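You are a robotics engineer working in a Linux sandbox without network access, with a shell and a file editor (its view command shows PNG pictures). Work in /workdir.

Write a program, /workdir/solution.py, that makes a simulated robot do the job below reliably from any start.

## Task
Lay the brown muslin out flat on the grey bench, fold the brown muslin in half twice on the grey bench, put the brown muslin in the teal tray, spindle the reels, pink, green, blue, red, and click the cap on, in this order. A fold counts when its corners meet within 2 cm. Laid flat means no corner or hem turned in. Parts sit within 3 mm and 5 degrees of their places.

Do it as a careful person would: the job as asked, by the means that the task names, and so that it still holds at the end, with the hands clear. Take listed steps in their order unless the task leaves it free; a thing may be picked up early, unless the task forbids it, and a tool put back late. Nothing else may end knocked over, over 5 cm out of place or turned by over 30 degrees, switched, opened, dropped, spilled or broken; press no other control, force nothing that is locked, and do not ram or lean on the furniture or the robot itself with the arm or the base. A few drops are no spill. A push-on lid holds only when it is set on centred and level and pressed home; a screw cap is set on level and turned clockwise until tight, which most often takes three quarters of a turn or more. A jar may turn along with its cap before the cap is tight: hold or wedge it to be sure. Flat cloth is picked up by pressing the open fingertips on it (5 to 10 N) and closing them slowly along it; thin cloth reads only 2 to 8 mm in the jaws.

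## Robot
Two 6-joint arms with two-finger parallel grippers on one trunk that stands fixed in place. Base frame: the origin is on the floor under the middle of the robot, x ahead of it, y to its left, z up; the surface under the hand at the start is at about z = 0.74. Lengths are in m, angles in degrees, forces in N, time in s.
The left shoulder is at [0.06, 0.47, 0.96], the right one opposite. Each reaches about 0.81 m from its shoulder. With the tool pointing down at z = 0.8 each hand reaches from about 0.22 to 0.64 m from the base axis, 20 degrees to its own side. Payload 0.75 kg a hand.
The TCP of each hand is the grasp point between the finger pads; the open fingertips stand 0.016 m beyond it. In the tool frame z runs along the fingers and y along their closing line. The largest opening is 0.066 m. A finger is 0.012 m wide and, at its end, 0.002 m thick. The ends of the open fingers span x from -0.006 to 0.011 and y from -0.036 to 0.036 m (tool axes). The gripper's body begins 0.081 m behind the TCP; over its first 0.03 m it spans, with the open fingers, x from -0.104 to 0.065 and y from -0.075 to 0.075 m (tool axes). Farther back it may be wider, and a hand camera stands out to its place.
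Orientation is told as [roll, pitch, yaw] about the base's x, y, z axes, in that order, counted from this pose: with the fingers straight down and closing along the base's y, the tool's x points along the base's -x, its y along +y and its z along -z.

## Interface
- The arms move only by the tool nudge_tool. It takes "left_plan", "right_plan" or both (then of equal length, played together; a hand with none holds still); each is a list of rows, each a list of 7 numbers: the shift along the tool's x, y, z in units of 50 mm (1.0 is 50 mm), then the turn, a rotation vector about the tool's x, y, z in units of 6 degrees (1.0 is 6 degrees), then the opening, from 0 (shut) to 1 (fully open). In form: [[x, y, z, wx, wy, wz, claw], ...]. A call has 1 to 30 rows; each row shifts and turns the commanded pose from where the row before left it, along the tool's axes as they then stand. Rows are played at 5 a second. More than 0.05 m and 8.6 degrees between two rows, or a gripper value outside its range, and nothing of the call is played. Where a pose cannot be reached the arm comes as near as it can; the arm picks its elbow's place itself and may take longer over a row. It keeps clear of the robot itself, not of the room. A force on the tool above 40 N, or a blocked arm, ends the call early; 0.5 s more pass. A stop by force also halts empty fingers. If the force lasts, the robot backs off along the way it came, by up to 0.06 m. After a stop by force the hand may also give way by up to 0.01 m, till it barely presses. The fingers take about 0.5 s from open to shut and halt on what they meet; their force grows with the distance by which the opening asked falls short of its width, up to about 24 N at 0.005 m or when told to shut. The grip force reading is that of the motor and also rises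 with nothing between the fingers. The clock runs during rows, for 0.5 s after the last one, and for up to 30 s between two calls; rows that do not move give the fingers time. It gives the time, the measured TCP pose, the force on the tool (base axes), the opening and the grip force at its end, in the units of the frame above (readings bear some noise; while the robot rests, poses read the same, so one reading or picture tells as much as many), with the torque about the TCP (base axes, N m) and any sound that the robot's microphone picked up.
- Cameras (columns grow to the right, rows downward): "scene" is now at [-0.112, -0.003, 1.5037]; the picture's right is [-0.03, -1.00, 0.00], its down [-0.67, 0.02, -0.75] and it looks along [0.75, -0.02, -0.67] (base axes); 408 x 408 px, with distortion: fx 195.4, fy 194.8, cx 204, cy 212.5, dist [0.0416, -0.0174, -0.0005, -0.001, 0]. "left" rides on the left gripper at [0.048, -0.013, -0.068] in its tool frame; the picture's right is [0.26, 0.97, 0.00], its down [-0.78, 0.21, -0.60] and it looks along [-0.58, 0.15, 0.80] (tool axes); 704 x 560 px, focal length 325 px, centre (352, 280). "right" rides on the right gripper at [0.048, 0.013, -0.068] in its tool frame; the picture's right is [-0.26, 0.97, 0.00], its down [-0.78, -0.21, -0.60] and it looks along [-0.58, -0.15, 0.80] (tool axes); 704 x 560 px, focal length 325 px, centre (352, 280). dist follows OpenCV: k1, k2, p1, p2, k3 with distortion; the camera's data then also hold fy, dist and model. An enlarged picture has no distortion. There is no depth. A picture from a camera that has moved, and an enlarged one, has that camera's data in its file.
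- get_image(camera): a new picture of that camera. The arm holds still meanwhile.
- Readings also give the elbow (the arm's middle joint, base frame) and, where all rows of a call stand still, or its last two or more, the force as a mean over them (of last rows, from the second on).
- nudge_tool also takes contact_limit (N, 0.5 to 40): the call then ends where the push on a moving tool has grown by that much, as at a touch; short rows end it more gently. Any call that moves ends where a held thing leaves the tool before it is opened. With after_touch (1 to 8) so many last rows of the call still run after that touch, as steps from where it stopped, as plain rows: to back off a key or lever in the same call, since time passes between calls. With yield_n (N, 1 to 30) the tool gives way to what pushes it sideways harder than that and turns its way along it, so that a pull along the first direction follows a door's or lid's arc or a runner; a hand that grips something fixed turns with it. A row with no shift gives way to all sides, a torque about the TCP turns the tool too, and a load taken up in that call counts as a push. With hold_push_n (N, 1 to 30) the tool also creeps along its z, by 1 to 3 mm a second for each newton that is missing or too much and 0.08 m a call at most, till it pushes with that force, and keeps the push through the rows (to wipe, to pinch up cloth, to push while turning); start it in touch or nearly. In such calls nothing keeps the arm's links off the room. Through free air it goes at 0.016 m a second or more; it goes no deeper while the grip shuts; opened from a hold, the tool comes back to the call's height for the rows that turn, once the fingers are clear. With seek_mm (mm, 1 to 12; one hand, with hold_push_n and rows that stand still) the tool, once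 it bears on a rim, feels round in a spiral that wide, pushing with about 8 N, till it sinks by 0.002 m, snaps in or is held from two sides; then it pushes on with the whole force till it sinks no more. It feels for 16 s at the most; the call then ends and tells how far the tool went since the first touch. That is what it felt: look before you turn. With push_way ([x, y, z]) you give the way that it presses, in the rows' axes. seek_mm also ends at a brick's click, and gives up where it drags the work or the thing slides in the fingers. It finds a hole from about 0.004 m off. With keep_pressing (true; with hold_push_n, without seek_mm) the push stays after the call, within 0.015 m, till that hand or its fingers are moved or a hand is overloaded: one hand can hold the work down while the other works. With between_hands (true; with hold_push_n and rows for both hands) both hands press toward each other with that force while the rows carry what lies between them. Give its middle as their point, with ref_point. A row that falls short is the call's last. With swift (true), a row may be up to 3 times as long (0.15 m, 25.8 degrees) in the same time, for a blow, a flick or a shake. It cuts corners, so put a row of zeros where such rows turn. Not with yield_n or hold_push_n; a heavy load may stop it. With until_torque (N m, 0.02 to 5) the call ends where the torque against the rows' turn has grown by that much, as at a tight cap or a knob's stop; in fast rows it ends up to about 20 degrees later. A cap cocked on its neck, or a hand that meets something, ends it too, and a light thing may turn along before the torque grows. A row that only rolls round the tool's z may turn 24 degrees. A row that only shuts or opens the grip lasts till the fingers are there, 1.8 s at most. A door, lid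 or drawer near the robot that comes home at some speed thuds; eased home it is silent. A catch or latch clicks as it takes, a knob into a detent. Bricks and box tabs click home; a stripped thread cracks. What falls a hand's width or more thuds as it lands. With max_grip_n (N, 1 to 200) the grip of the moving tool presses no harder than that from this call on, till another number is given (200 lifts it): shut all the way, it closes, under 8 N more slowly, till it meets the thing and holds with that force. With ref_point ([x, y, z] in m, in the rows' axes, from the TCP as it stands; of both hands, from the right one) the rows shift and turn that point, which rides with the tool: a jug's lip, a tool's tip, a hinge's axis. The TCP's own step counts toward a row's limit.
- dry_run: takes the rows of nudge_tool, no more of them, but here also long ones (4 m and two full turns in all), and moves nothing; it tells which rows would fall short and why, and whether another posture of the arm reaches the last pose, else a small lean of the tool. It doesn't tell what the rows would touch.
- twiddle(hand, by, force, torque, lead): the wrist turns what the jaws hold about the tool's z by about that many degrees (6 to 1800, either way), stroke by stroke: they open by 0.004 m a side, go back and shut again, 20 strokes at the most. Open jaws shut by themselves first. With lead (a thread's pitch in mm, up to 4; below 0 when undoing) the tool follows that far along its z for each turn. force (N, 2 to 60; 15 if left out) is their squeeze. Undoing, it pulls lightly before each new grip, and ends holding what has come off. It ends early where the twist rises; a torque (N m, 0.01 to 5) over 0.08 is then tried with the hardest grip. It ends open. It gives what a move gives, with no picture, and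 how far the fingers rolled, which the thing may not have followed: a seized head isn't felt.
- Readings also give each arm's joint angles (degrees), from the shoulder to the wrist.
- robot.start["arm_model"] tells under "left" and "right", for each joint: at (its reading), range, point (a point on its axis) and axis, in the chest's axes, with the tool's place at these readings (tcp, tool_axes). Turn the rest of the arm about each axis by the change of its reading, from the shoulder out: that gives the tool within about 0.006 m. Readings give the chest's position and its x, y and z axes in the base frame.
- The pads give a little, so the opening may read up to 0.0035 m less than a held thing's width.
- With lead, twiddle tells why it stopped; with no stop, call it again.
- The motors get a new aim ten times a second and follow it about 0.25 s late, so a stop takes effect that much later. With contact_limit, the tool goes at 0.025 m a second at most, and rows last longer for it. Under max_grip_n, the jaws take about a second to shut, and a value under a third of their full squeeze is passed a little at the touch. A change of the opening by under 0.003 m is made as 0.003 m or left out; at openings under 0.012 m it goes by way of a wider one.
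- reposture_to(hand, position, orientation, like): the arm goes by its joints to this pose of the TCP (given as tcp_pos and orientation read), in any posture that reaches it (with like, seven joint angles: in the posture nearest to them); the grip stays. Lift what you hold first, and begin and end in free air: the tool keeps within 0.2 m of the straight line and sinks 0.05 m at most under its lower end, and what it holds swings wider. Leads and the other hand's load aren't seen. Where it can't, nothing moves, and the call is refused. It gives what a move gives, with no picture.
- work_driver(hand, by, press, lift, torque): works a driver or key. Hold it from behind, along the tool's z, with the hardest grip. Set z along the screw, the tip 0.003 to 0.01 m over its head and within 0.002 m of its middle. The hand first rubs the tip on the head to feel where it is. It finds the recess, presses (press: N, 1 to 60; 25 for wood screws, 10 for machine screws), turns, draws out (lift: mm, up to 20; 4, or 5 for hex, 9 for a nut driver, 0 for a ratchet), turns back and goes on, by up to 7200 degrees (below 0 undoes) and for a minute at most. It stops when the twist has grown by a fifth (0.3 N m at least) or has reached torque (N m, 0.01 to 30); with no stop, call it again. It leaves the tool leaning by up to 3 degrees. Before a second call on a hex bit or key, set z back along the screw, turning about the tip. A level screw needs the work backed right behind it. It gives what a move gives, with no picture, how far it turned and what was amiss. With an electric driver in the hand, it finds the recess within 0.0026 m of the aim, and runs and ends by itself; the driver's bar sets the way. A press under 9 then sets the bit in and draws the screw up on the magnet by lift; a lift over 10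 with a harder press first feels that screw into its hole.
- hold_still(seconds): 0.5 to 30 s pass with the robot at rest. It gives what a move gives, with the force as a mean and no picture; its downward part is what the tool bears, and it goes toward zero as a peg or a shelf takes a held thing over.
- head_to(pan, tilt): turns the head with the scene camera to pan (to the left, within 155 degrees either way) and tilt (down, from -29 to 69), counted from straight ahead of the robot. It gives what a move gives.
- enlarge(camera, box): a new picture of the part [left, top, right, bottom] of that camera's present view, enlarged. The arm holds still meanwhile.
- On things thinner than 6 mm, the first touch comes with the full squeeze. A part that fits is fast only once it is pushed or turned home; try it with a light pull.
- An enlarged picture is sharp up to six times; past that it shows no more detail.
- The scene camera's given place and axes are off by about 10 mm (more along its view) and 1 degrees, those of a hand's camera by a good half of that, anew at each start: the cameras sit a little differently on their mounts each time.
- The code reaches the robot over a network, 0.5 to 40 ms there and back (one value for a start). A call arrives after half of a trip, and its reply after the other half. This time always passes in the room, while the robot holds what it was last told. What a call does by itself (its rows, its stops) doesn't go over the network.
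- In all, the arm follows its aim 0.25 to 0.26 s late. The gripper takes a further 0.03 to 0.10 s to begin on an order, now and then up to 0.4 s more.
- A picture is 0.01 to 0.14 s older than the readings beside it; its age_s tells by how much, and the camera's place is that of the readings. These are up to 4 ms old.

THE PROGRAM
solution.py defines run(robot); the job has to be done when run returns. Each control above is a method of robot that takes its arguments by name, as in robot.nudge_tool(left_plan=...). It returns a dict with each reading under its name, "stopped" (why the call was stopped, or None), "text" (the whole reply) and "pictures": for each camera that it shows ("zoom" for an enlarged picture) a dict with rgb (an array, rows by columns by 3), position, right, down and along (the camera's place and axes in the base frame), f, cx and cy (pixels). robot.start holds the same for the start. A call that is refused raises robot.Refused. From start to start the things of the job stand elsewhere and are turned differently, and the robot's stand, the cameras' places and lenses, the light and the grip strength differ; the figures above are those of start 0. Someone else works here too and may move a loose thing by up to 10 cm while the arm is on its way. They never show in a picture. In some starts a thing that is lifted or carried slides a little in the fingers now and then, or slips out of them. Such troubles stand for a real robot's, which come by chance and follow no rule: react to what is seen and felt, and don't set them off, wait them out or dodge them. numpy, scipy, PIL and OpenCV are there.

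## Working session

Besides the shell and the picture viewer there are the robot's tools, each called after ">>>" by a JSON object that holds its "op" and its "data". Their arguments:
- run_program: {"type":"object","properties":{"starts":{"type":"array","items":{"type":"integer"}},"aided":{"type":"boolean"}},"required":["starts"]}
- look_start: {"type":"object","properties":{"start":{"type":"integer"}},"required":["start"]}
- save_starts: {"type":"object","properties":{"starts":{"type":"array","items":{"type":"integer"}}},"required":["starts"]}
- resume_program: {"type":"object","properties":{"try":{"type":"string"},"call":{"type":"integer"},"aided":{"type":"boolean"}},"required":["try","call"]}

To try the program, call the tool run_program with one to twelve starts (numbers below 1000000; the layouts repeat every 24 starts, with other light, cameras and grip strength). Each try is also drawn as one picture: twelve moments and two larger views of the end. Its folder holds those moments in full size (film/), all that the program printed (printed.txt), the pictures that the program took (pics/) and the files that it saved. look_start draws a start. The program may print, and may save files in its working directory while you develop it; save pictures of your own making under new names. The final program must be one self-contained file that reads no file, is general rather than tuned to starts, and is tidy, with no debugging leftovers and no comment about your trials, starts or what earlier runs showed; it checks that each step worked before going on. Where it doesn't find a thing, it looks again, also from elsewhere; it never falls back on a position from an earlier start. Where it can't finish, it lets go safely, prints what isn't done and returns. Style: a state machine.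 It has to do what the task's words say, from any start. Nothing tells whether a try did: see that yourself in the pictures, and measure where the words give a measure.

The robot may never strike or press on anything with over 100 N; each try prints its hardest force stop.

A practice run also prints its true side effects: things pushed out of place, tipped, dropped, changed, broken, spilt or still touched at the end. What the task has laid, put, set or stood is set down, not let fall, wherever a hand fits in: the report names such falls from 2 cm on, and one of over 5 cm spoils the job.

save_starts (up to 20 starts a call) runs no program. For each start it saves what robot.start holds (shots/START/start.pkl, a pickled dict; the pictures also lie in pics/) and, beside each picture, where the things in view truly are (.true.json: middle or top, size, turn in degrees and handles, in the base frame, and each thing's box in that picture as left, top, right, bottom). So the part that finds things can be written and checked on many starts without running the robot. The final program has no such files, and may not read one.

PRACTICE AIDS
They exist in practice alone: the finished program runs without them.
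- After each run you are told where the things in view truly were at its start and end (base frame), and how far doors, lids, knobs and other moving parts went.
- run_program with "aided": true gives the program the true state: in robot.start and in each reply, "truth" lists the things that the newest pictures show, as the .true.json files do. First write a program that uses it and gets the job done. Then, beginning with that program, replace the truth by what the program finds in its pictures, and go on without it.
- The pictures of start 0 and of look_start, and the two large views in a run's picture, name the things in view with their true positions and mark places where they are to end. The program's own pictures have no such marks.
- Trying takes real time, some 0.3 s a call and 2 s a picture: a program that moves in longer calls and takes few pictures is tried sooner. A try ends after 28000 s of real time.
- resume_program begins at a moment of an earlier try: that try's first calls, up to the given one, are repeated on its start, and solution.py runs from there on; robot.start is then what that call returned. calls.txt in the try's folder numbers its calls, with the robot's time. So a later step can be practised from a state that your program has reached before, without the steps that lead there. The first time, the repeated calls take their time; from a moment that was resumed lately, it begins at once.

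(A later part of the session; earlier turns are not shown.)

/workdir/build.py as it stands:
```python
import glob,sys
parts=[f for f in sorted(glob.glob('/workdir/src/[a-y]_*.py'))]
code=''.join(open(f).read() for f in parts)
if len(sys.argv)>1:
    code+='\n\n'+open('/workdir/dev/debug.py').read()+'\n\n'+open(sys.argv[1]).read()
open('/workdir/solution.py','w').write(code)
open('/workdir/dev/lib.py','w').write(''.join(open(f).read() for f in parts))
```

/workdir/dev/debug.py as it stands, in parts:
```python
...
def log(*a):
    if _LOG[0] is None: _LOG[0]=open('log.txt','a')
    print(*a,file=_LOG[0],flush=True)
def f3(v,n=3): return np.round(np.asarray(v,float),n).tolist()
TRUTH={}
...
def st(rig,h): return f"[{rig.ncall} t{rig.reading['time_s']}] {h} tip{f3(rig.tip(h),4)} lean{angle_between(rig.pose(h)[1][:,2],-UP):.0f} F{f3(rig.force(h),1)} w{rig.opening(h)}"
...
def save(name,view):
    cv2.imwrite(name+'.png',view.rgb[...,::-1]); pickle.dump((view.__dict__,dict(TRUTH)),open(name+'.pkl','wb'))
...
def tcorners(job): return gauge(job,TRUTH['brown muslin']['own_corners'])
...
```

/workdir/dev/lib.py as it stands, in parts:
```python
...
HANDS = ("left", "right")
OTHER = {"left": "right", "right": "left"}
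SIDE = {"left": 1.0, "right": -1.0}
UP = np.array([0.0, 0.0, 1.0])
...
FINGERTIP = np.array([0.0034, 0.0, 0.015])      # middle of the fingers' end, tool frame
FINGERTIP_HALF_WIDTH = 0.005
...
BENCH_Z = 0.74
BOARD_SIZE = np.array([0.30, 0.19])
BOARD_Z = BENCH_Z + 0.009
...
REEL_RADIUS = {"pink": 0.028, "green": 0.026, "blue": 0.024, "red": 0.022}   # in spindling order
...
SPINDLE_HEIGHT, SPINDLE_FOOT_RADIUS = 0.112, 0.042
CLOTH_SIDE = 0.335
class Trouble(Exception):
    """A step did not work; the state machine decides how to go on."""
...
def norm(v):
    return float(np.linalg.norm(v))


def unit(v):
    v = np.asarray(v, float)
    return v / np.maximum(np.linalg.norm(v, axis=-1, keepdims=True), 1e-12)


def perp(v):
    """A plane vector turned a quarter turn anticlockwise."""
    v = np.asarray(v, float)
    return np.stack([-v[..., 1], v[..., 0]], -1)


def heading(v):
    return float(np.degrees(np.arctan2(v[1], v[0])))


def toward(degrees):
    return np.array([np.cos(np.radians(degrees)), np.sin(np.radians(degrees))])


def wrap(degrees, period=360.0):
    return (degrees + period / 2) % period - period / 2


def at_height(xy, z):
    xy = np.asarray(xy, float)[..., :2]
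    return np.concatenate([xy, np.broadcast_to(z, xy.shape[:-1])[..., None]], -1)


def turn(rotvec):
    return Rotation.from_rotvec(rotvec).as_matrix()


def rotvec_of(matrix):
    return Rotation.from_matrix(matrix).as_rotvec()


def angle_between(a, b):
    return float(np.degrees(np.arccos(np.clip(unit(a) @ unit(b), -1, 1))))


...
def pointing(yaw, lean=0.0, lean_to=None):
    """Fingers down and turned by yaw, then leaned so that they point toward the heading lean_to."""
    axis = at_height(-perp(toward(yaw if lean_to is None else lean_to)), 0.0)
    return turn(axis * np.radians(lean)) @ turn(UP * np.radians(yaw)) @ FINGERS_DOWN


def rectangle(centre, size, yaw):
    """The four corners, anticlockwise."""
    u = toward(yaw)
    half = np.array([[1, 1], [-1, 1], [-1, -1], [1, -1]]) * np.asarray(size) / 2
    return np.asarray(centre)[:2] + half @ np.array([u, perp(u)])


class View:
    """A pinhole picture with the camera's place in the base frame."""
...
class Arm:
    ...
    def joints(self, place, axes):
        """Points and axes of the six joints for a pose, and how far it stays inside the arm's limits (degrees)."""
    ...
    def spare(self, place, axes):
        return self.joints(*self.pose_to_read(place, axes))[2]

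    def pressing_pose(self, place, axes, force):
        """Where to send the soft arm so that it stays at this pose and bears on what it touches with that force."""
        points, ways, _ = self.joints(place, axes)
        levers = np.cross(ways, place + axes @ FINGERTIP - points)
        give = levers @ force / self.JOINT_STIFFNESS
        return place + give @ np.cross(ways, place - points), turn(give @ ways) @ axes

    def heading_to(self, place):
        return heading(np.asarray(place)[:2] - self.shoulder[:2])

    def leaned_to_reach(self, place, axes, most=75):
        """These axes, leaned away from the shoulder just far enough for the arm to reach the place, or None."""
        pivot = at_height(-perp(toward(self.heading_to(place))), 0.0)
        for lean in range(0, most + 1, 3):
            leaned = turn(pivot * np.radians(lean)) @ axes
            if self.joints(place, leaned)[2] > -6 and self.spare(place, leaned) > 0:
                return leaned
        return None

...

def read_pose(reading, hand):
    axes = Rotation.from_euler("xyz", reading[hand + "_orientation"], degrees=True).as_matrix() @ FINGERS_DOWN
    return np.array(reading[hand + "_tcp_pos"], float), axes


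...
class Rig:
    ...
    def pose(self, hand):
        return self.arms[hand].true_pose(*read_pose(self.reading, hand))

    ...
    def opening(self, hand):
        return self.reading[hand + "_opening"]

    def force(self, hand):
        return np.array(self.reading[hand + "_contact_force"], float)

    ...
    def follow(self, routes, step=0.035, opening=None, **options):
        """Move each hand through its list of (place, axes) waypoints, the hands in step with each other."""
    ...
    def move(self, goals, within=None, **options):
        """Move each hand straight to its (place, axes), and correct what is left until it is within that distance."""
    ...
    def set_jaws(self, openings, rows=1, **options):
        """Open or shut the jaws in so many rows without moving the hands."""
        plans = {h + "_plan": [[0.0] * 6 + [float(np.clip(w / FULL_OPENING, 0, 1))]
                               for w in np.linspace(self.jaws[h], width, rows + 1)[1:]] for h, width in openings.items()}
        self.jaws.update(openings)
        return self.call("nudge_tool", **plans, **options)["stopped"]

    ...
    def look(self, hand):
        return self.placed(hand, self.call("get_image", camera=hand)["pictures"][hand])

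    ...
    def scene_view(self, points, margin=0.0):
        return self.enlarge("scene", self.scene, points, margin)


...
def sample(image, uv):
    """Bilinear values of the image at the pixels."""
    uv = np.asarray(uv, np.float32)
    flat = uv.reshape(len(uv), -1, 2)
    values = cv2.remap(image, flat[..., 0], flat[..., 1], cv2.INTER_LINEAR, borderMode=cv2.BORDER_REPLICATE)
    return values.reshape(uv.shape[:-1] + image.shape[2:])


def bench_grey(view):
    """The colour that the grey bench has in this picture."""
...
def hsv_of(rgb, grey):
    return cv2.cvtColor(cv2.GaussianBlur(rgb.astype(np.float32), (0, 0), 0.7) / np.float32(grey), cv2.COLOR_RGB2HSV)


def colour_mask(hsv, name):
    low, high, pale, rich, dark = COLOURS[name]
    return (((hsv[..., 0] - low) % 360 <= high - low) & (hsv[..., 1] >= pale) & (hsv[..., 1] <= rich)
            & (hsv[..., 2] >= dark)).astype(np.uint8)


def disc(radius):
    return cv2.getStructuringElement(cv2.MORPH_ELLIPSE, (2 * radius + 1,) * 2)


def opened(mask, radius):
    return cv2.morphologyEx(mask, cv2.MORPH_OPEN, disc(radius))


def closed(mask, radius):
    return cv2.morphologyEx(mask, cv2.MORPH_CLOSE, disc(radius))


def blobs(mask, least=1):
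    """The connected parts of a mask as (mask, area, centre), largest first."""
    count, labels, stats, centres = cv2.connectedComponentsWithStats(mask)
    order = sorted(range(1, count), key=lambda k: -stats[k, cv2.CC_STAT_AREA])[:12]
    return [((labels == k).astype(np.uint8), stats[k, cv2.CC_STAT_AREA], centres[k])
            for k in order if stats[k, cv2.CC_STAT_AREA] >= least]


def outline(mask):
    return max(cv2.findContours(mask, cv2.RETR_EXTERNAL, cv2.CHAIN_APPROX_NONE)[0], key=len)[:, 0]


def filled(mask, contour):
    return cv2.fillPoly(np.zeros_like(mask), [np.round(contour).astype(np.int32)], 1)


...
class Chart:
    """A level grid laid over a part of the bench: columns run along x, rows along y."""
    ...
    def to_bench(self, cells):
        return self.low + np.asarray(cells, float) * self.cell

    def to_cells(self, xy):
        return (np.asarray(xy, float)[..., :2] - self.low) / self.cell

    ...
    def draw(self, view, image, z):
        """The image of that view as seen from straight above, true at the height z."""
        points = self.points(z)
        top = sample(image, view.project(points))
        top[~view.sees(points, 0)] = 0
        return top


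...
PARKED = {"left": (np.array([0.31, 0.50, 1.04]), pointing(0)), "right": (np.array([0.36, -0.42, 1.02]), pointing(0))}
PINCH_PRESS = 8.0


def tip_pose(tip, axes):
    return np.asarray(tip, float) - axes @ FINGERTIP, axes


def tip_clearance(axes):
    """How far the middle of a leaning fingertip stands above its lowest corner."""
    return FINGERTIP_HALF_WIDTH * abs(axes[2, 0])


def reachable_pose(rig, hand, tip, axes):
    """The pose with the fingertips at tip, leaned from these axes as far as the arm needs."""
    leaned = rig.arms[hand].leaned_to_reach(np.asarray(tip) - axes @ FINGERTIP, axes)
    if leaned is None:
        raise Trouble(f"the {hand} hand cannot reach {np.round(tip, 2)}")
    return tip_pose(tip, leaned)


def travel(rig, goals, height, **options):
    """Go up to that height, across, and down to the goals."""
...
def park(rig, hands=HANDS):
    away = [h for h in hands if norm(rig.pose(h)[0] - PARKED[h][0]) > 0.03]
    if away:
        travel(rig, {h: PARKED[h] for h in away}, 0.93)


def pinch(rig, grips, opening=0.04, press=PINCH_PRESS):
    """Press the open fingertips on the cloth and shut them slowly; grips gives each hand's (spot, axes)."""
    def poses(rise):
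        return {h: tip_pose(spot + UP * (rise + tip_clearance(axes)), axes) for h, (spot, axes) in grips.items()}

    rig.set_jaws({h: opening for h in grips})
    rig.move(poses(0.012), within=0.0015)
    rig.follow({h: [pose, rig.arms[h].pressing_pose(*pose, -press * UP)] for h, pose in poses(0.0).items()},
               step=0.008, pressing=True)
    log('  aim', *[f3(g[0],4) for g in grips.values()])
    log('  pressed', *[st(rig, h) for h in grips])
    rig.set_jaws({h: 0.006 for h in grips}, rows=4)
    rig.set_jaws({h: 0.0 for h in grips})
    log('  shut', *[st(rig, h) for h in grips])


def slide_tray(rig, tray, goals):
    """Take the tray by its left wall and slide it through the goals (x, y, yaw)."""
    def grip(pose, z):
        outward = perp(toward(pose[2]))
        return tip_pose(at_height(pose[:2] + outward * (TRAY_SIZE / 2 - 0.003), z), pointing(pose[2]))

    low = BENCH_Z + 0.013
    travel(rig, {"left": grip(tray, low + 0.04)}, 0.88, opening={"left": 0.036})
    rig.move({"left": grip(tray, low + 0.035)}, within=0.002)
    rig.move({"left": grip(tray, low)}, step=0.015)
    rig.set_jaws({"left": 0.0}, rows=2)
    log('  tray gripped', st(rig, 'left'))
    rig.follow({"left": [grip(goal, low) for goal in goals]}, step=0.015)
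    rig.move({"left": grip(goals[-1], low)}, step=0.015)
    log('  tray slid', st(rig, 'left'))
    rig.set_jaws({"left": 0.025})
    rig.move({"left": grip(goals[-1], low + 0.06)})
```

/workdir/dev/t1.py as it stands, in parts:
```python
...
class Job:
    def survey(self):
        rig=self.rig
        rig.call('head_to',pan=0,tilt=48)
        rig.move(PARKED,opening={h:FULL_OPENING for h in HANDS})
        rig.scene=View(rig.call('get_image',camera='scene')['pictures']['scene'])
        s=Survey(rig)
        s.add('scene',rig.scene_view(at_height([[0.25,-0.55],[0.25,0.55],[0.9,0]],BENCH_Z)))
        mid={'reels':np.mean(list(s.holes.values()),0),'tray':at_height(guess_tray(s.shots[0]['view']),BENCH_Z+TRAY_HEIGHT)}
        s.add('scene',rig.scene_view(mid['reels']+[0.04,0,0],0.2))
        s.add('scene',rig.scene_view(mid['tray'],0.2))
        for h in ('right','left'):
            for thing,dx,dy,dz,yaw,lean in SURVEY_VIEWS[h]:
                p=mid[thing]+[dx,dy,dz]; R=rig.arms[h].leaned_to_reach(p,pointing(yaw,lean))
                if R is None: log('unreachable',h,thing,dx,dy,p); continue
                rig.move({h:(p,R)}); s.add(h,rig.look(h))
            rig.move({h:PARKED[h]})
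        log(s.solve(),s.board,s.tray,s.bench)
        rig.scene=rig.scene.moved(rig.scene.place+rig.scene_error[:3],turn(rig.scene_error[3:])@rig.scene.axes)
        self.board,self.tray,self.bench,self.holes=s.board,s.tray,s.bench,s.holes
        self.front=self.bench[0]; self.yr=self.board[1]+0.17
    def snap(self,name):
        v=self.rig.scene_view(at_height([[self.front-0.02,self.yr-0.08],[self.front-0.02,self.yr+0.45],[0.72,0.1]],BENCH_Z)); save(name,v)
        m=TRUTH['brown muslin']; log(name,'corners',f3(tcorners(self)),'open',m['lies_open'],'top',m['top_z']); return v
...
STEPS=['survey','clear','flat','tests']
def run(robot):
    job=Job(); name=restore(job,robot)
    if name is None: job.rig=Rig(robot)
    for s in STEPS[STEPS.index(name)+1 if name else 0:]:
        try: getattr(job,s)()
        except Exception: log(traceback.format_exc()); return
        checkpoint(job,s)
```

View /workdir/view/a.png

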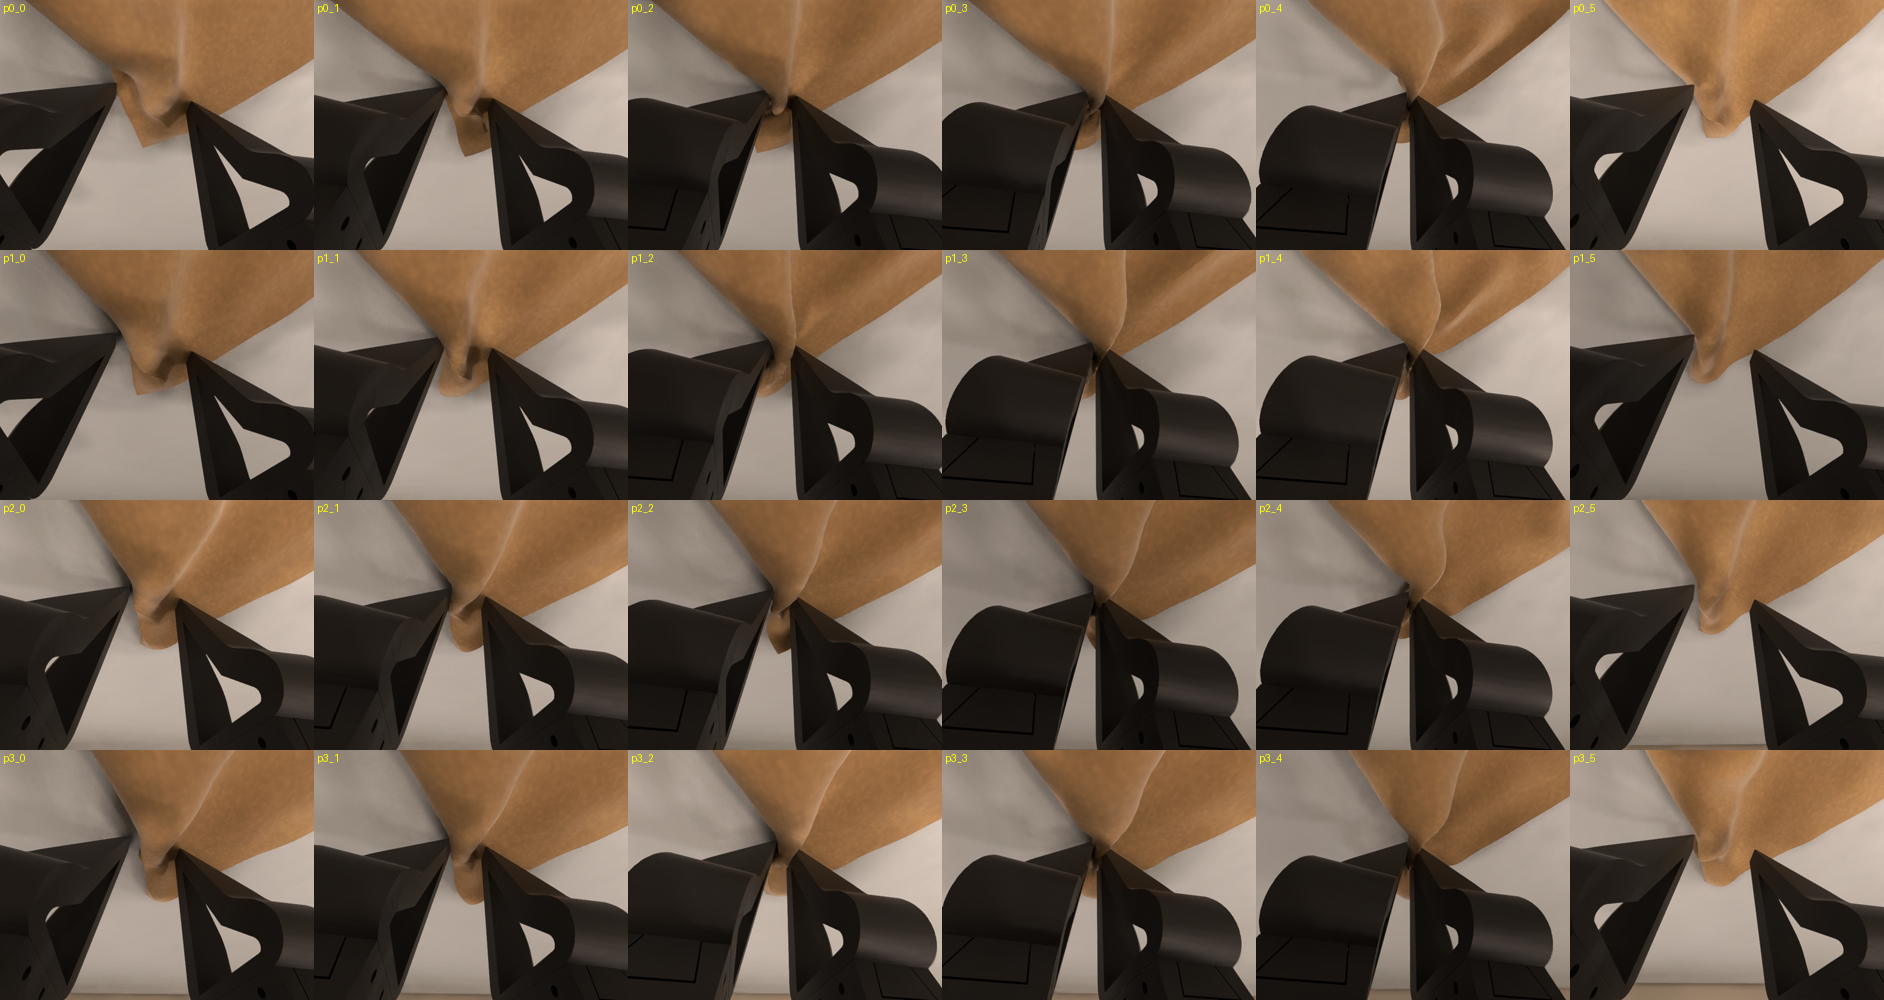

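```bash
cd /workdir; python - <<'E'
s=open('src/a_geometry.py').read()
a=s.index('    def leaned_to_reach'); b=s.index('def read_pose(')
s=s[:a]+'''    def reaches(self, tip, axes):
        place = tip - axes @ FINGERTIP
        return self.joints(place, axes)[2] > -8 and self.spare(place, axes) > 0

    def leaned_to_reach(self, tip, axes, most=90):
        """These axes, leaned away from the shoulder just far enough for the fingertips to reach tip, or None."""
        pivot = at_height(-perp(toward(self.heading_to(tip))), 0.0)
        for lean in range(0, most + 1, 3):
            leaned = turn(pivot * np.radians(lean)) @ axes
            if self.reaches(tip, leaned):
                return leaned
        return None

    def level_grip(self, tip, yaw, most=36):
        """The most upright axes of that yaw that put both fingertips level at tip, or None."""
        if abs(wrap(yaw - self.heading_to(tip))) <= 125:
            for lean in range(0, most + 1, 3):
                if all(self.reaches(tip + UP * rise, pointing(yaw, lean)) for rise in (-0.015, 0.02)):
                    return pointing(yaw, lean)
        return None


def tip_pose(tip, axes):
    return np.asarray(tip, float) - axes @ FINGERTIP, axes


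def lean_of(axes):
    return angle_between(axes[:, 2], -UP)


def yaw_of(axes):
    return heading(-perp(axes[:2, 1]))


def hand_points(hand, opening):
    """Points on the fingers, and on the body and camera of a hand, in its tool frame."""
    back = np.arange(0.0, 0.09, 0.008)
    fingers = [np.c_[x + slope * back, side * (opening / 2 + 0.002 + thick * back), 0.015 - back]
               for x, slope in ((-0.002, -0.37), (0.003, 0.0), (0.008, 0.2)) for side in (1, -1) for thick in (0.0, 0.45)]
    body = np.stack(np.meshgrid(np.linspace(-0.104, 0.065, 12), np.linspace(-0.075, 0.075, 11), [-0.081, -0.11, -0.14]), -1)
    lens = np.array([[0.26 * SIDE[hand], 0.97, 0.0], [-0.78, 0.21 * SIDE[hand], -0.6], [-0.58, 0.15 * SIDE[hand], 0.8]])
    cube = np.stack(np.meshgrid([-0.022, 0, 0.022], [-0.022, 0, 0.022], [0.0, -0.03]), -1).reshape(-1, 3) @ lens
    return np.concatenate(fingers), np.r_[body.reshape(-1, 3), cube + [0.048, -0.013 * SIDE[hand], -0.068]]


def clearance(hand, pose, opening, posts):
    """The least distance from a hand to the posts (x, y, radius, top), and from its body to the bench."""
    fingers, body = (pose[0] + points @ pose[1].T for points in hand_points(hand, opening))
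    points, least = np.r_[fingers, body], body[:, 2].min() - BENCH_Z
    for x, y, radius, top in posts:
        aside, above = np.hypot(points[:, 0] - x, points[:, 1] - y) - radius, points[:, 2] - top
        least = min(least, np.min(np.hypot(np.maximum(aside, 0), np.maximum(above, 0)) + np.minimum(np.maximum(aside, above), 0)))
    return least


'''+s[b:]
open('src/a_geometry.py','w').write(s)

s=open('src/c_vision.py').read()
s+='''

def guess_spindle(view, board):
    """Where the spindle stands, roughly: its foot is the dark disc on the board."""
    chart = Chart(board[:2] - 0.22, board[:2] + 0.22, 0.002)
    hsv = chart.draw(view, hsv_of(view.rgb, bench_grey(view)), BOARD_Z + 0.008)
    on_board = filled(np.zeros(chart.shape, np.uint8), chart.to_cells(rectangle(board[:2], BOARD_SIZE, board[2])))
    dark = ((hsv[..., 2] < 0.5) & (hsv[..., 1] < 0.25)).astype(np.float32) * on_board
    foot = disc(round(SPINDLE_FOOT_RADIUS / chart.cell)).astype(np.float32)
    fit = cv2.filter2D(dark, -1, foot / foot.sum(), borderType=0)
    if fit.max() < 0.3:
        raise Trouble("the spindle is not in sight")
    return chart.to_bench(np.unravel_index(fit.argmax(), fit.shape)[::-1])


class Sheet:
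    """The outline of the muslin on the bench, as one picture shows it."""

    STEP = 0.002

    def __init__(self, view, front, near):
        self.view, self.chart = view, Chart((front - 0.002, -0.45), (0.95, 0.7), 0.0015)
        self.hsv = self.chart.draw(view, hsv_of(view.rgb, bench_grey(view)), BENCH_Z + 0.002)
        parts = blobs(closed(opened(colour_mask(self.hsv, "brown"), 1), 2), 0.004 / self.chart.cell ** 2)
        parts = [part for part in parts if np.median(self.hsv[..., 1][part[0] > 0]) < 0.64]
        if not parts:
            raise Trouble("the muslin is not in sight")
        mask = min(parts, key=lambda part: norm(self.chart.to_bench(part[2]) - near[:2]) / np.sqrt(part[1]))[0]
        self.mask = filled(mask, outline(mask))
        self.area = self.mask.sum() * self.chart.cell ** 2
        self.middle = self.chart.to_bench(np.argwhere(self.mask).mean(0)[::-1])
        self.depth = cv2.distanceTransform(self.mask, cv2.DIST_L2, 5) * self.chart.cell
        edge = self.chart.to_bench(outline(self.mask)[::-1])
        edge = sum(np.roll(edge, k, 0) for k in (-1, 0, 1)) / 3
        run = np.r_[0, np.cumsum(np.linalg.norm(np.diff(edge, axis=0), axis=1))]
        self.edge = np.stack([np.interp(np.arange(0, run[-1], self.STEP), run, edge[:, k]) for k in (0, 1)], -1)

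    def inside(self, points):
        """How far inside the outline the points lie; 0 outside."""
        return sample(self.depth, self.chart.to_cells(points).reshape(-1, 1, 2)).reshape(np.shape(points)[:-1])

    def arc(self, first, last):
        return self.edge[np.arange(first, first + (last - first) % len(self.edge) + 1) % len(self.edge)]

    def tips(self, span=0.04):
        """The points where the outline juts out, each with its angle and with how crooked its two sides are."""
        count = round(span / self.STEP)
        ahead, behind = (unit(np.roll(self.edge, k, 0) - self.edge) for k in (-count, count))
        angles = np.degrees(np.arctan2(np.sum(perp(ahead) * behind, 1), np.sum(ahead * behind, 1))) % 360
        tips = []
        for i in np.nonzero((angles < 135) & (angles <= np.min([np.roll(angles, k) for k in range(-10, 11)], 0)))[0]:
            sides = (self.arc(i, i + count), self.arc(i - count, i))
            tips.append({"index": i, "point": self.edge[i], "angle": angles[i], "inward": unit(ahead[i] + behind[i]),
                         "crooked": max(np.abs((side - side[0]) @ perp(unit(side[-1] - side[0]))).max() for side in sides)})
        return tips

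    def pinch_spot(self, target, yaw, opening, margin=0.005):
        """The spot nearest to the target where both open fingertips stand on the cloth, or None."""
        spots = target + np.stack(np.meshgrid(*[np.arange(-0.08, 0.08, 0.002)] * 2), -1).reshape(-1, 2)
        pads = [a * FINGERTIP_HALF_WIDTH * toward(yaw) + b * (opening / 2 + 0.001) * perp(toward(yaw))
                for a in (1, -1) for b in (1, 0, -1)]
        spots = spots[np.min([self.inside(spots + pad) for pad in pads], 0) >= margin]
        return spots[np.argmin(np.linalg.norm(spots - target, axis=1))] if len(spots) else None
'''
open('src/c_vision.py','w').write(s)

s=open('src/e_handling.py').read()
a=s.index('def tip_pose'); b=s.index('def tip_clearance'); s=s[:a]+s[b:]
s=s.replace("leaned_to_reach(np.asarray(tip) - axes @ FINGERTIP, axes)","leaned_to_reach(np.asarray(tip, float), axes)")
a=s.index('def pinch('); b=s.index('def slide_tray')
s=s[:a]+'''def bench_pose(spot, axes, rise=0.0):
    return tip_pose(at_height(spot, BENCH_Z + 0.002 + rise + tip_clearance(axes)), axes)


def pushing_down(rig, hand, force):
    return {"hold_push_n": force, "push_way": [float(x) for x in -rig.pose(hand)[1][2]]}


def press_on_bench(rig, hand, pose, force):
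    rig.follow({hand: [pose, rig.arms[hand].pressing_pose(*pose, -0.7 * force * UP)]}, step=0.008, pressing=True)
    rig.set_jaws({hand: rig.jaws[hand]}, rows=3, **pushing_down(rig, hand, force))


def holds_cloth(rig, hand):
    return rig.opening(hand) > 0.0005


def pinch(rig, hand, spot, axes, opening):
    """Press the open fingertips on the cloth, shut them slowly and lift a little; tells whether they hold it."""
    rig.move({hand: bench_pose(spot, axes, 0.015)}, within=0.002, opening={hand: opening})
    press_on_bench(rig, hand, bench_pose(spot, axes), PINCH_PRESS)
    log('  pressed', f3(spot, 4), st(rig, hand))
    rig.set_jaws({hand: 0.007}, rows=3, **pushing_down(rig, hand, PINCH_PRESS))
    rig.set_jaws({hand: 0.0})
    log('  shut', st(rig, hand))
    rig.follow({hand: [bench_pose(spot, axes), bench_pose(spot, axes, 0.02)]}, step=0.012)
    log('  lifted', st(rig, hand))
    return holds_cloth(rig, hand)


def carry(rig, routes, step=0.03):
    """Take the cloth through waypoints (tip, axes), the hands leaning as far as their arms need."""
    poses = {}
    for hand, route in routes.items():
        poses[hand] = [reachable_pose(rig, hand, tip, axes) for tip, axes in route]
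    stopped = rig.follow(poses, step=step)
    if stopped or not all(holds_cloth(rig, hand) for hand in routes):
        raise Trouble("the muslin slipped out of the fingers")


def glide(rig, goals, step=0.03):
    """Carry the cloth straight to each hand's (tip, axes)."""
    shares = np.linspace(0, 1, 2 + int(max(norm(tip - rig.tip(h)) for h, (tip, _) in goals.items()) / 0.07))[1:]
    routes = {}
    for hand, (tip, axes) in goals.items():
        here, now = rig.tip(hand), rig.pose(hand)[1]
        last = reachable_pose(rig, hand, tip, axes)[1]
        routes[hand] = [(here + t * (tip - here), now @ turn(t * rotvec_of(now.T @ last))) for t in shares]
    carry(rig, routes, step)


def stretch(rig, most):
    """Move the hands apart until the cloth between them is taut; tells how far apart they are."""
    while True:
        apart = rig.tip("left") - rig.tip("right")
        if norm(apart) > most:
            return norm(apart)
        carry(rig, {h: [(rig.tip(h) + SIDE[h] * 0.01 * unit(apart), rig.pose(h)[1])] for h in HANDS})
        gain = norm(rig.tip("left") - rig.tip("right")) - norm(apart)
        log('   stretch', f3(norm(apart) + gain), f3(gain), f3(rig.force('left'), 1), f3(rig.force('right'), 1))
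        if gain < 0.008:
            return norm(apart) + gain


def lay_route(end, way, length, axes):
    """Waypoints that lay a hanging cloth of that length out behind a hand going that way to its end."""
    shape = ((1.08, 1.04), (1.0, 0.92), (0.8, 0.7), (0.6, 0.52), (0.4, 0.34), (0.22, 0.17), (0.09, 0.07), (0.0, 0.05))
    return [(at_height(end - back * length * way, BENCH_Z + up * length), axes) for back, up in shape]


'''+s[b:]
s=s.replace("PINCH_PRESS = 8.0","PINCH_PRESS = 7.0\nPINCH_OPENING = 0.032")
open('src/e_handling.py','w').write(s)
E
cat > src/g_muslin.py <<'E'


# ---------------------------------------------------------------- the muslin

class Muslin:
    """Spreading, folding and carrying the muslin on the free part of the bench."""

    def __init__(self, rig, front, right, posts):
        self.rig, self.front, self.right, self.posts = rig, front, right, posts
        self.near = np.array([front + 0.2, right + 0.15])

    def see(self):
        zone = at_height(rectangle((self.front + 0.2, self.right + 0.19), (0.44, 0.56), 0.0), BENCH_Z)
        sheet = Sheet(self.rig.scene_view(zone), self.front, self.near)
        self.near = sheet.middle
        return sheet

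    def plan_pinch(self, hand, sheet, target, closing=None, opening=PINCH_OPENING):
        """The best (cost, spot, axes) for pinching the cloth by the target, closing along that heading if it can."""
        arm, best = self.rig.arms[hand], None
        for yaw in arm.heading_to(target) + np.arange(-90, 91, 15):
            spot = sheet.pinch_spot(target, yaw, opening)
            if spot is None:
                continue
            cost = 100 * norm(spot - target) + abs(yaw - arm.heading_to(target)) / 150
            cost += 0 if closing is None else abs(wrap(yaw + 90 - closing, 180)) / 30
            axes = None if best and cost >= best[0] else arm.level_grip(at_height(spot, BENCH_Z), yaw)
            if axes is not None and clearance(hand, bench_pose(spot, axes), opening, self.posts) > 0.006:
                cost += (lean_of(axes) / 25) ** 2
                best = min(best or (np.inf,), (cost, spot, axes), key=lambda plan: plan[0])
        return best

    def take(self, hand, plan, opening=PINCH_OPENING):
        _, spot, axes = plan
        travel(self.rig, {hand: bench_pose(spot, axes, 0.06)}, 0.9, opening={hand: opening})
        save(f'h{self.rig.ncall:03d}', self.rig.look(hand))
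        if not pinch(self.rig, hand, spot, axes, opening):
            raise Trouble("the fingers did not catch the muslin")

    def let_go(self):
        """Lower whatever the hands hold to the bench, open them and park them."""
        rig = self.rig
        holding = [h for h in HANDS if rig.jaws[h] == 0 and holds_cloth(rig, h)]
        if holding:
            rig.follow({h: [reachable_pose(rig, h, at_height(rig.tip(h), BENCH_Z + 0.025), pointing(yaw_of(rig.pose(h)[1])))]
                        for h in holding})
        rig.set_jaws({h: 0.04 for h in HANDS})
        park(rig)

    @staticmethod
    def corner_doubt(tip):
        """Near 0 for a tip that looks like a flat corner of the cloth."""
        return abs(tip["angle"] - 88) / 25 + tip["crooked"] / 0.004

    def lift_by_a_corner(self, sheet, hands=HANDS):
        plans = [(plan[0] / 3 + self.corner_doubt(tip) - 8 * norm(tip["point"] - sheet.middle), hand, plan)
                 for tip in sheet.tips() for hand in hands
                 for plan in [self.plan_pinch(hand, sheet, tip["point"], heading(tip["inward"]) + 90)] if plan]
        if not plans:
            raise Trouble("no part of the muslin is within reach")
        _, hand, plan = min(plans, key=lambda choice: choice[0])
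        self.take(hand, plan)
        axes = pointing(self.rig.arms[hand].heading_to(sheet.middle))
        over = np.array([self.front + 0.16, self.right + 0.13])
        glide(self.rig, {hand: (at_height((self.rig.tip(hand)[:2] + sheet.middle) / 2, BENCH_Z + 0.2), axes)})
        glide(self.rig, {hand: (at_height(over, BENCH_Z + 0.48), axes)})
        return hand

    def open_crosswise(self, hand):
        """One hand holds the cloth by a corner. The other takes it beside the opposite one, and both lay it out."""
        rig, other = self.rig, OTHER[hand]
        ends = {"right": ((0.07, 0.31), (0.22, 0.02)), "left": ((0.1, 0.05), (0.2, 0.42))}[hand]
        first, last = (np.array([self.front, self.right]) + end for end in ends)
        axes = pointing(rig.arms[hand].heading_to((first + last) / 2))
        route = [(at_height(first + t * (last - first), BENCH_Z + up), axes)
                 for t, up in ((0, 0.46), (0.15, 0.42), (0.4, 0.33), (0.65, 0.24), (0.85, 0.17), (1, 0.13))]
        glide(rig, {hand: route[0]})
        carry(rig, {hand: route[1:]}, step=0.022)
        sheet = self.see()
        save(f'k{rig.ncall:03d}', sheet.view)
        end = int(np.argmax(sheet.edge @ unit(first - last)))
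        beside = [sheet.edge[(end + k * round(0.06 / sheet.STEP)) % len(sheet.edge)] for k in (1, -1)]
        plans = [plan for point in beside for plan in [self.plan_pinch(other, sheet, point)] if plan]
        if not plans:
            raise Trouble("the trailing end of the muslin is out of reach")
        self.take(other, min(plans, key=lambda plan: plan[0]))
        x, middle = self.front + 0.06, self.right + 0.2
        axes = {h: pointing(-SIDE[h] * 35) for h in HANDS}
        glide(rig, {h: (np.array([x, middle + SIDE[h] * 0.12, BENCH_Z + 0.32]), axes[h]) for h in HANDS})
        apart = stretch(rig, 0.43)
        routes = {h: lay_route(np.array([self.front + 0.27, self.right + 0.02 + apart * (h == "left")]), toward(0), 0.25, axes[h])
                  for h in HANDS}
        glide(rig, {h: routes[h][0] for h in HANDS})
        carry(rig, {h: routes[h][1:] for h in HANDS}, step=0.022)
        self.let_go()

    def hems(self, sheet):
        """Pairs of tips that look like the two ends of one hem, the most likely first."""
        pairs = []
        for a, b in itertools.permutations(sheet.tips(), 2):
            arc, length = sheet.arc(a["index"], b["index"]), norm(b["point"] - a["point"])
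            bow = np.abs((arc - a["point"]) @ perp(unit(b["point"] - a["point"]))).max()
            if 0.27 < length < 0.36 and bow < 0.04:
                pairs.append((abs(length - 0.33) / 0.02 + bow / 0.012 + self.corner_doubt(a) + self.corner_doubt(b), a, b))
        return sorted(pairs, key=lambda pair: pair[0])

    def plan_hem(self, sheet):
        choices = []
        for doubt, a, b in self.hems(sheet):
            tips = dict(zip(("right", "left"), sorted((a, b), key=lambda tip: tip["point"][1])))
            plans = {h: self.plan_pinch(h, sheet, tips[h]["point"], heading(tips[h]["inward"]) + 90) for h in HANDS}
            log('  hem', f3(a['point']), f3(b['point']), f3(doubt, 1), [p and f3(p[0], 1) for p in plans.values()])
            if all(plans.values()):
                choices.append((doubt + sum(plan[0] for plan in plans.values()) / 6, tips, plans))
        return min(choices, key=lambda choice: choice[0])[1:] if choices else None

    def lay_by_hem(self, sheet, tips, plans):
        """Lift the cloth by the two ends of a hem and lay it out with the same side up."""
        rig = self.rig
        hem = tips["left"]["point"] - tips["right"]["point"]
        way = toward(0) if (sheet.middle - tips["right"]["point"]) @ perp(hem) > 0 else toward(180)
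        for hand in HANDS:
            self.take(hand, plans[hand])
        inset = abs((plans["right"][1] - tips["right"]["point"]) @ perp(unit(hem)))
        x = self.front + 0.012 + (CLOTH_SIDE - inset if way[0] > 0 else inset)
        middle = self.right + CLOTH_SIDE / 2
        axes = {h: pointing(yaw_of(plans[h][2]) + 90 - heading(hem)) for h in HANDS}
        apart = norm(plans["left"][1] - plans["right"][1]) - 0.03
        centre = (plans["left"][1] + plans["right"][1]) / 2
        glide(rig, {h: (at_height(centre + SIDE[h] * apart / 2 * unit(hem) + 0.4 * (sheet.middle - centre), BENCH_Z + 0.15),
                        plans[h][2]) for h in HANDS})
        glide(rig, {h: (np.array([self.front + 0.17, middle + SIDE[h] * apart / 2, BENCH_Z + 0.38]), axes[h]) for h in HANDS})
        apart = stretch(rig, 0.31)
        save(f'a{rig.ncall:03d}', rig.scene_view(np.array([[0.45, -0.15, 1.15], [0.45, 0.3, 1.15], [0.45, 0.1, 0.74]])))
        routes = {h: lay_route(np.array([x, middle + SIDE[h] * apart / 2]), way, CLOTH_SIDE - inset, axes[h]) for h in HANDS}
        glide(rig, {h: routes[h][0] for h in HANDS})
        carry(rig, {h: routes[h][1:] for h in HANDS}, step=0.022)
        save(f'b{rig.ncall:03d}', self.see().view)
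        self.let_go()
E
python - <<'E'
s=open('/workdir/dev/t1.py').read()
a=s.index('    def snap(self'); b=s.index('def run(')
s=s[:a]+'''        self.spindle=guess_spindle(s.shots[1]['view'],s.board); log('spindle',self.spindle)
        posts=[(*self.spindle,0.008,0.862),(*self.spindle,0.042,0.762)]+[(*p[:2],REEL_RADIUS[n]+0.003,0.778) for n,p in s.holes.items()]
        self.m=Muslin(rig,self.front,self.yr,posts)
    def snap(self):
        sh=self.m.see(); name=f's{self.rig.ncall:03d}'; save(name,sh.view)
        m=TRUTH['brown muslin']; log(name,'corners',f3(tcorners(self)),'open',m['lies_open'],'top',m['top_z'],'area',f3(sh.area/CLOTH_SIDE**2,2)); return sh
    def first(self):
        sh=self.snap(); self.m.lift_by_a_corner(sh,['right'])
        t=self.tray.copy(); t[2]=wrap(t[2],90)
        slide_tray(self.rig,t,[np.array([self.front+0.14,t[1]+0.03,t[2]/2]),np.array([self.front+0.135,t[1]+0.08,0]),np.array([self.front+0.135,self.yr+0.67,0])])
        park(self.rig,['left'])
    def cross(self):
        self.m.open_crosswise('right')
    def hem(self):
        sh=self.snap(); p=self.m.plan_hem(sh)
        try:
            if p: self.m.lay_by_hem(sh,*p)
            else: self.m.open_crosswise(self.m.lift_by_a_corner(sh))
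        except Trouble as e: log('TROUBLE',e); self.m.let_go()
    hem2=hem
    def end(self): self.snap()
STEPS=['survey','first','cross','hem','hem2','end']
'''+s[b:]
s=s.replace("rig.move({h:(p,R)})","rig.move({h:tip_pose(p,R)})").replace("p=mid[thing]+[dx,dy,dz]","p=mid[thing]+[dx,dy,dz-0.015]")
open('/workdir/dev/t2.py','w').write(s)
E
cat > dev/sheet.py <<'E'
import sys,pickle; sys.path.insert(0,'/workdir/dev')
from lib import *
def load(f):
    d,T=pickle.load(open(f,'rb')); v=View.__new__(View); v.__dict__=d; return v,T
if __name__=='__main__':
  for k,f in enumerate(sys.argv[1:]):
    v,T=load(f); front=T['small project board']['centre'][0]-0.19
    sh=Sheet(v,front,np.array([0.45,0.05])); im=sh.chart.draw(v,v.rgb,0.742).copy()
    for u in sh.chart.to_cells(sh.edge): im[int(round(u[1])),int(round(u[0]))]=(0,255,0)
    for t in sh.tips():
        u=sh.chart.to_cells(t['point']).astype(int); cv2.circle(im,tuple(u),4,(255,0,0),1)
    for c in T['brown muslin']['own_corners']: cv2.circle(im,tuple(sh.chart.to_cells(np.array(c)).astype(int)),2,(0,0,255),-1)
    a,b=sh.chart.to_cells(np.array([[front,-0.2],[front+0.45,0.45]])).astype(int)
    cv2.imwrite(f'/tmp/sh{k:02d}.png',np.ascontiguousarray(im[a[1]:b[1],a[0]:b[0]].transpose(1,0,2)[::-1,::-1,::-1]))
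    print(f,round(sh.area/CLOTH_SIDE**2,2),[(np.round(t['point'],3).tolist(),round(t['angle']),round(t['crooked']*1000,1)) for t in sh.tips()])
E
python build.py dev/t2.py; export OMP_NUM_THREADS=1; python dev/sheet.py runs/011_start4/s[03].pkl runs/011_start9/s0.pkl; ./m 3 330 /tmp/sh0[0-2].png
```

```text
runs/011_start4/s0.pkl 0.22 [([0.49, -0.155], 97, np.float64(2.7)), ([0.586, -0.117], 124, np.float64(4.2)), ([0.629, 0.013], 106, np.float64(2.9)), ([0.589, 0.079], 97, np.float64(1.6)), ([0.458, -0.116], 127, np.float64(6.2))]
runs/011_start4/s3.pkl 0.34 [([0.577, 0.17], 83, np.float64(2.2)), ([0.442, 0.35], 99, np.float64(4.4)), ([0.296, 0.22], 118, np.float64(3.3))]
runs/011_start9/s0.pkl 0.35 [([0.473, 0.099], 82, np.float64(3.4)), ([0.561, 0.411], 116, np.float64(7.9)), ([0.516, 0.485], 125, np.float64(3.5)), ([0.447, 0.48], 67, np.float64(14.4)), ([0.425, 0.442], 114, np.float64(7.6)), ([0.41, 0.118], 103, np.float64(1.9))]
```

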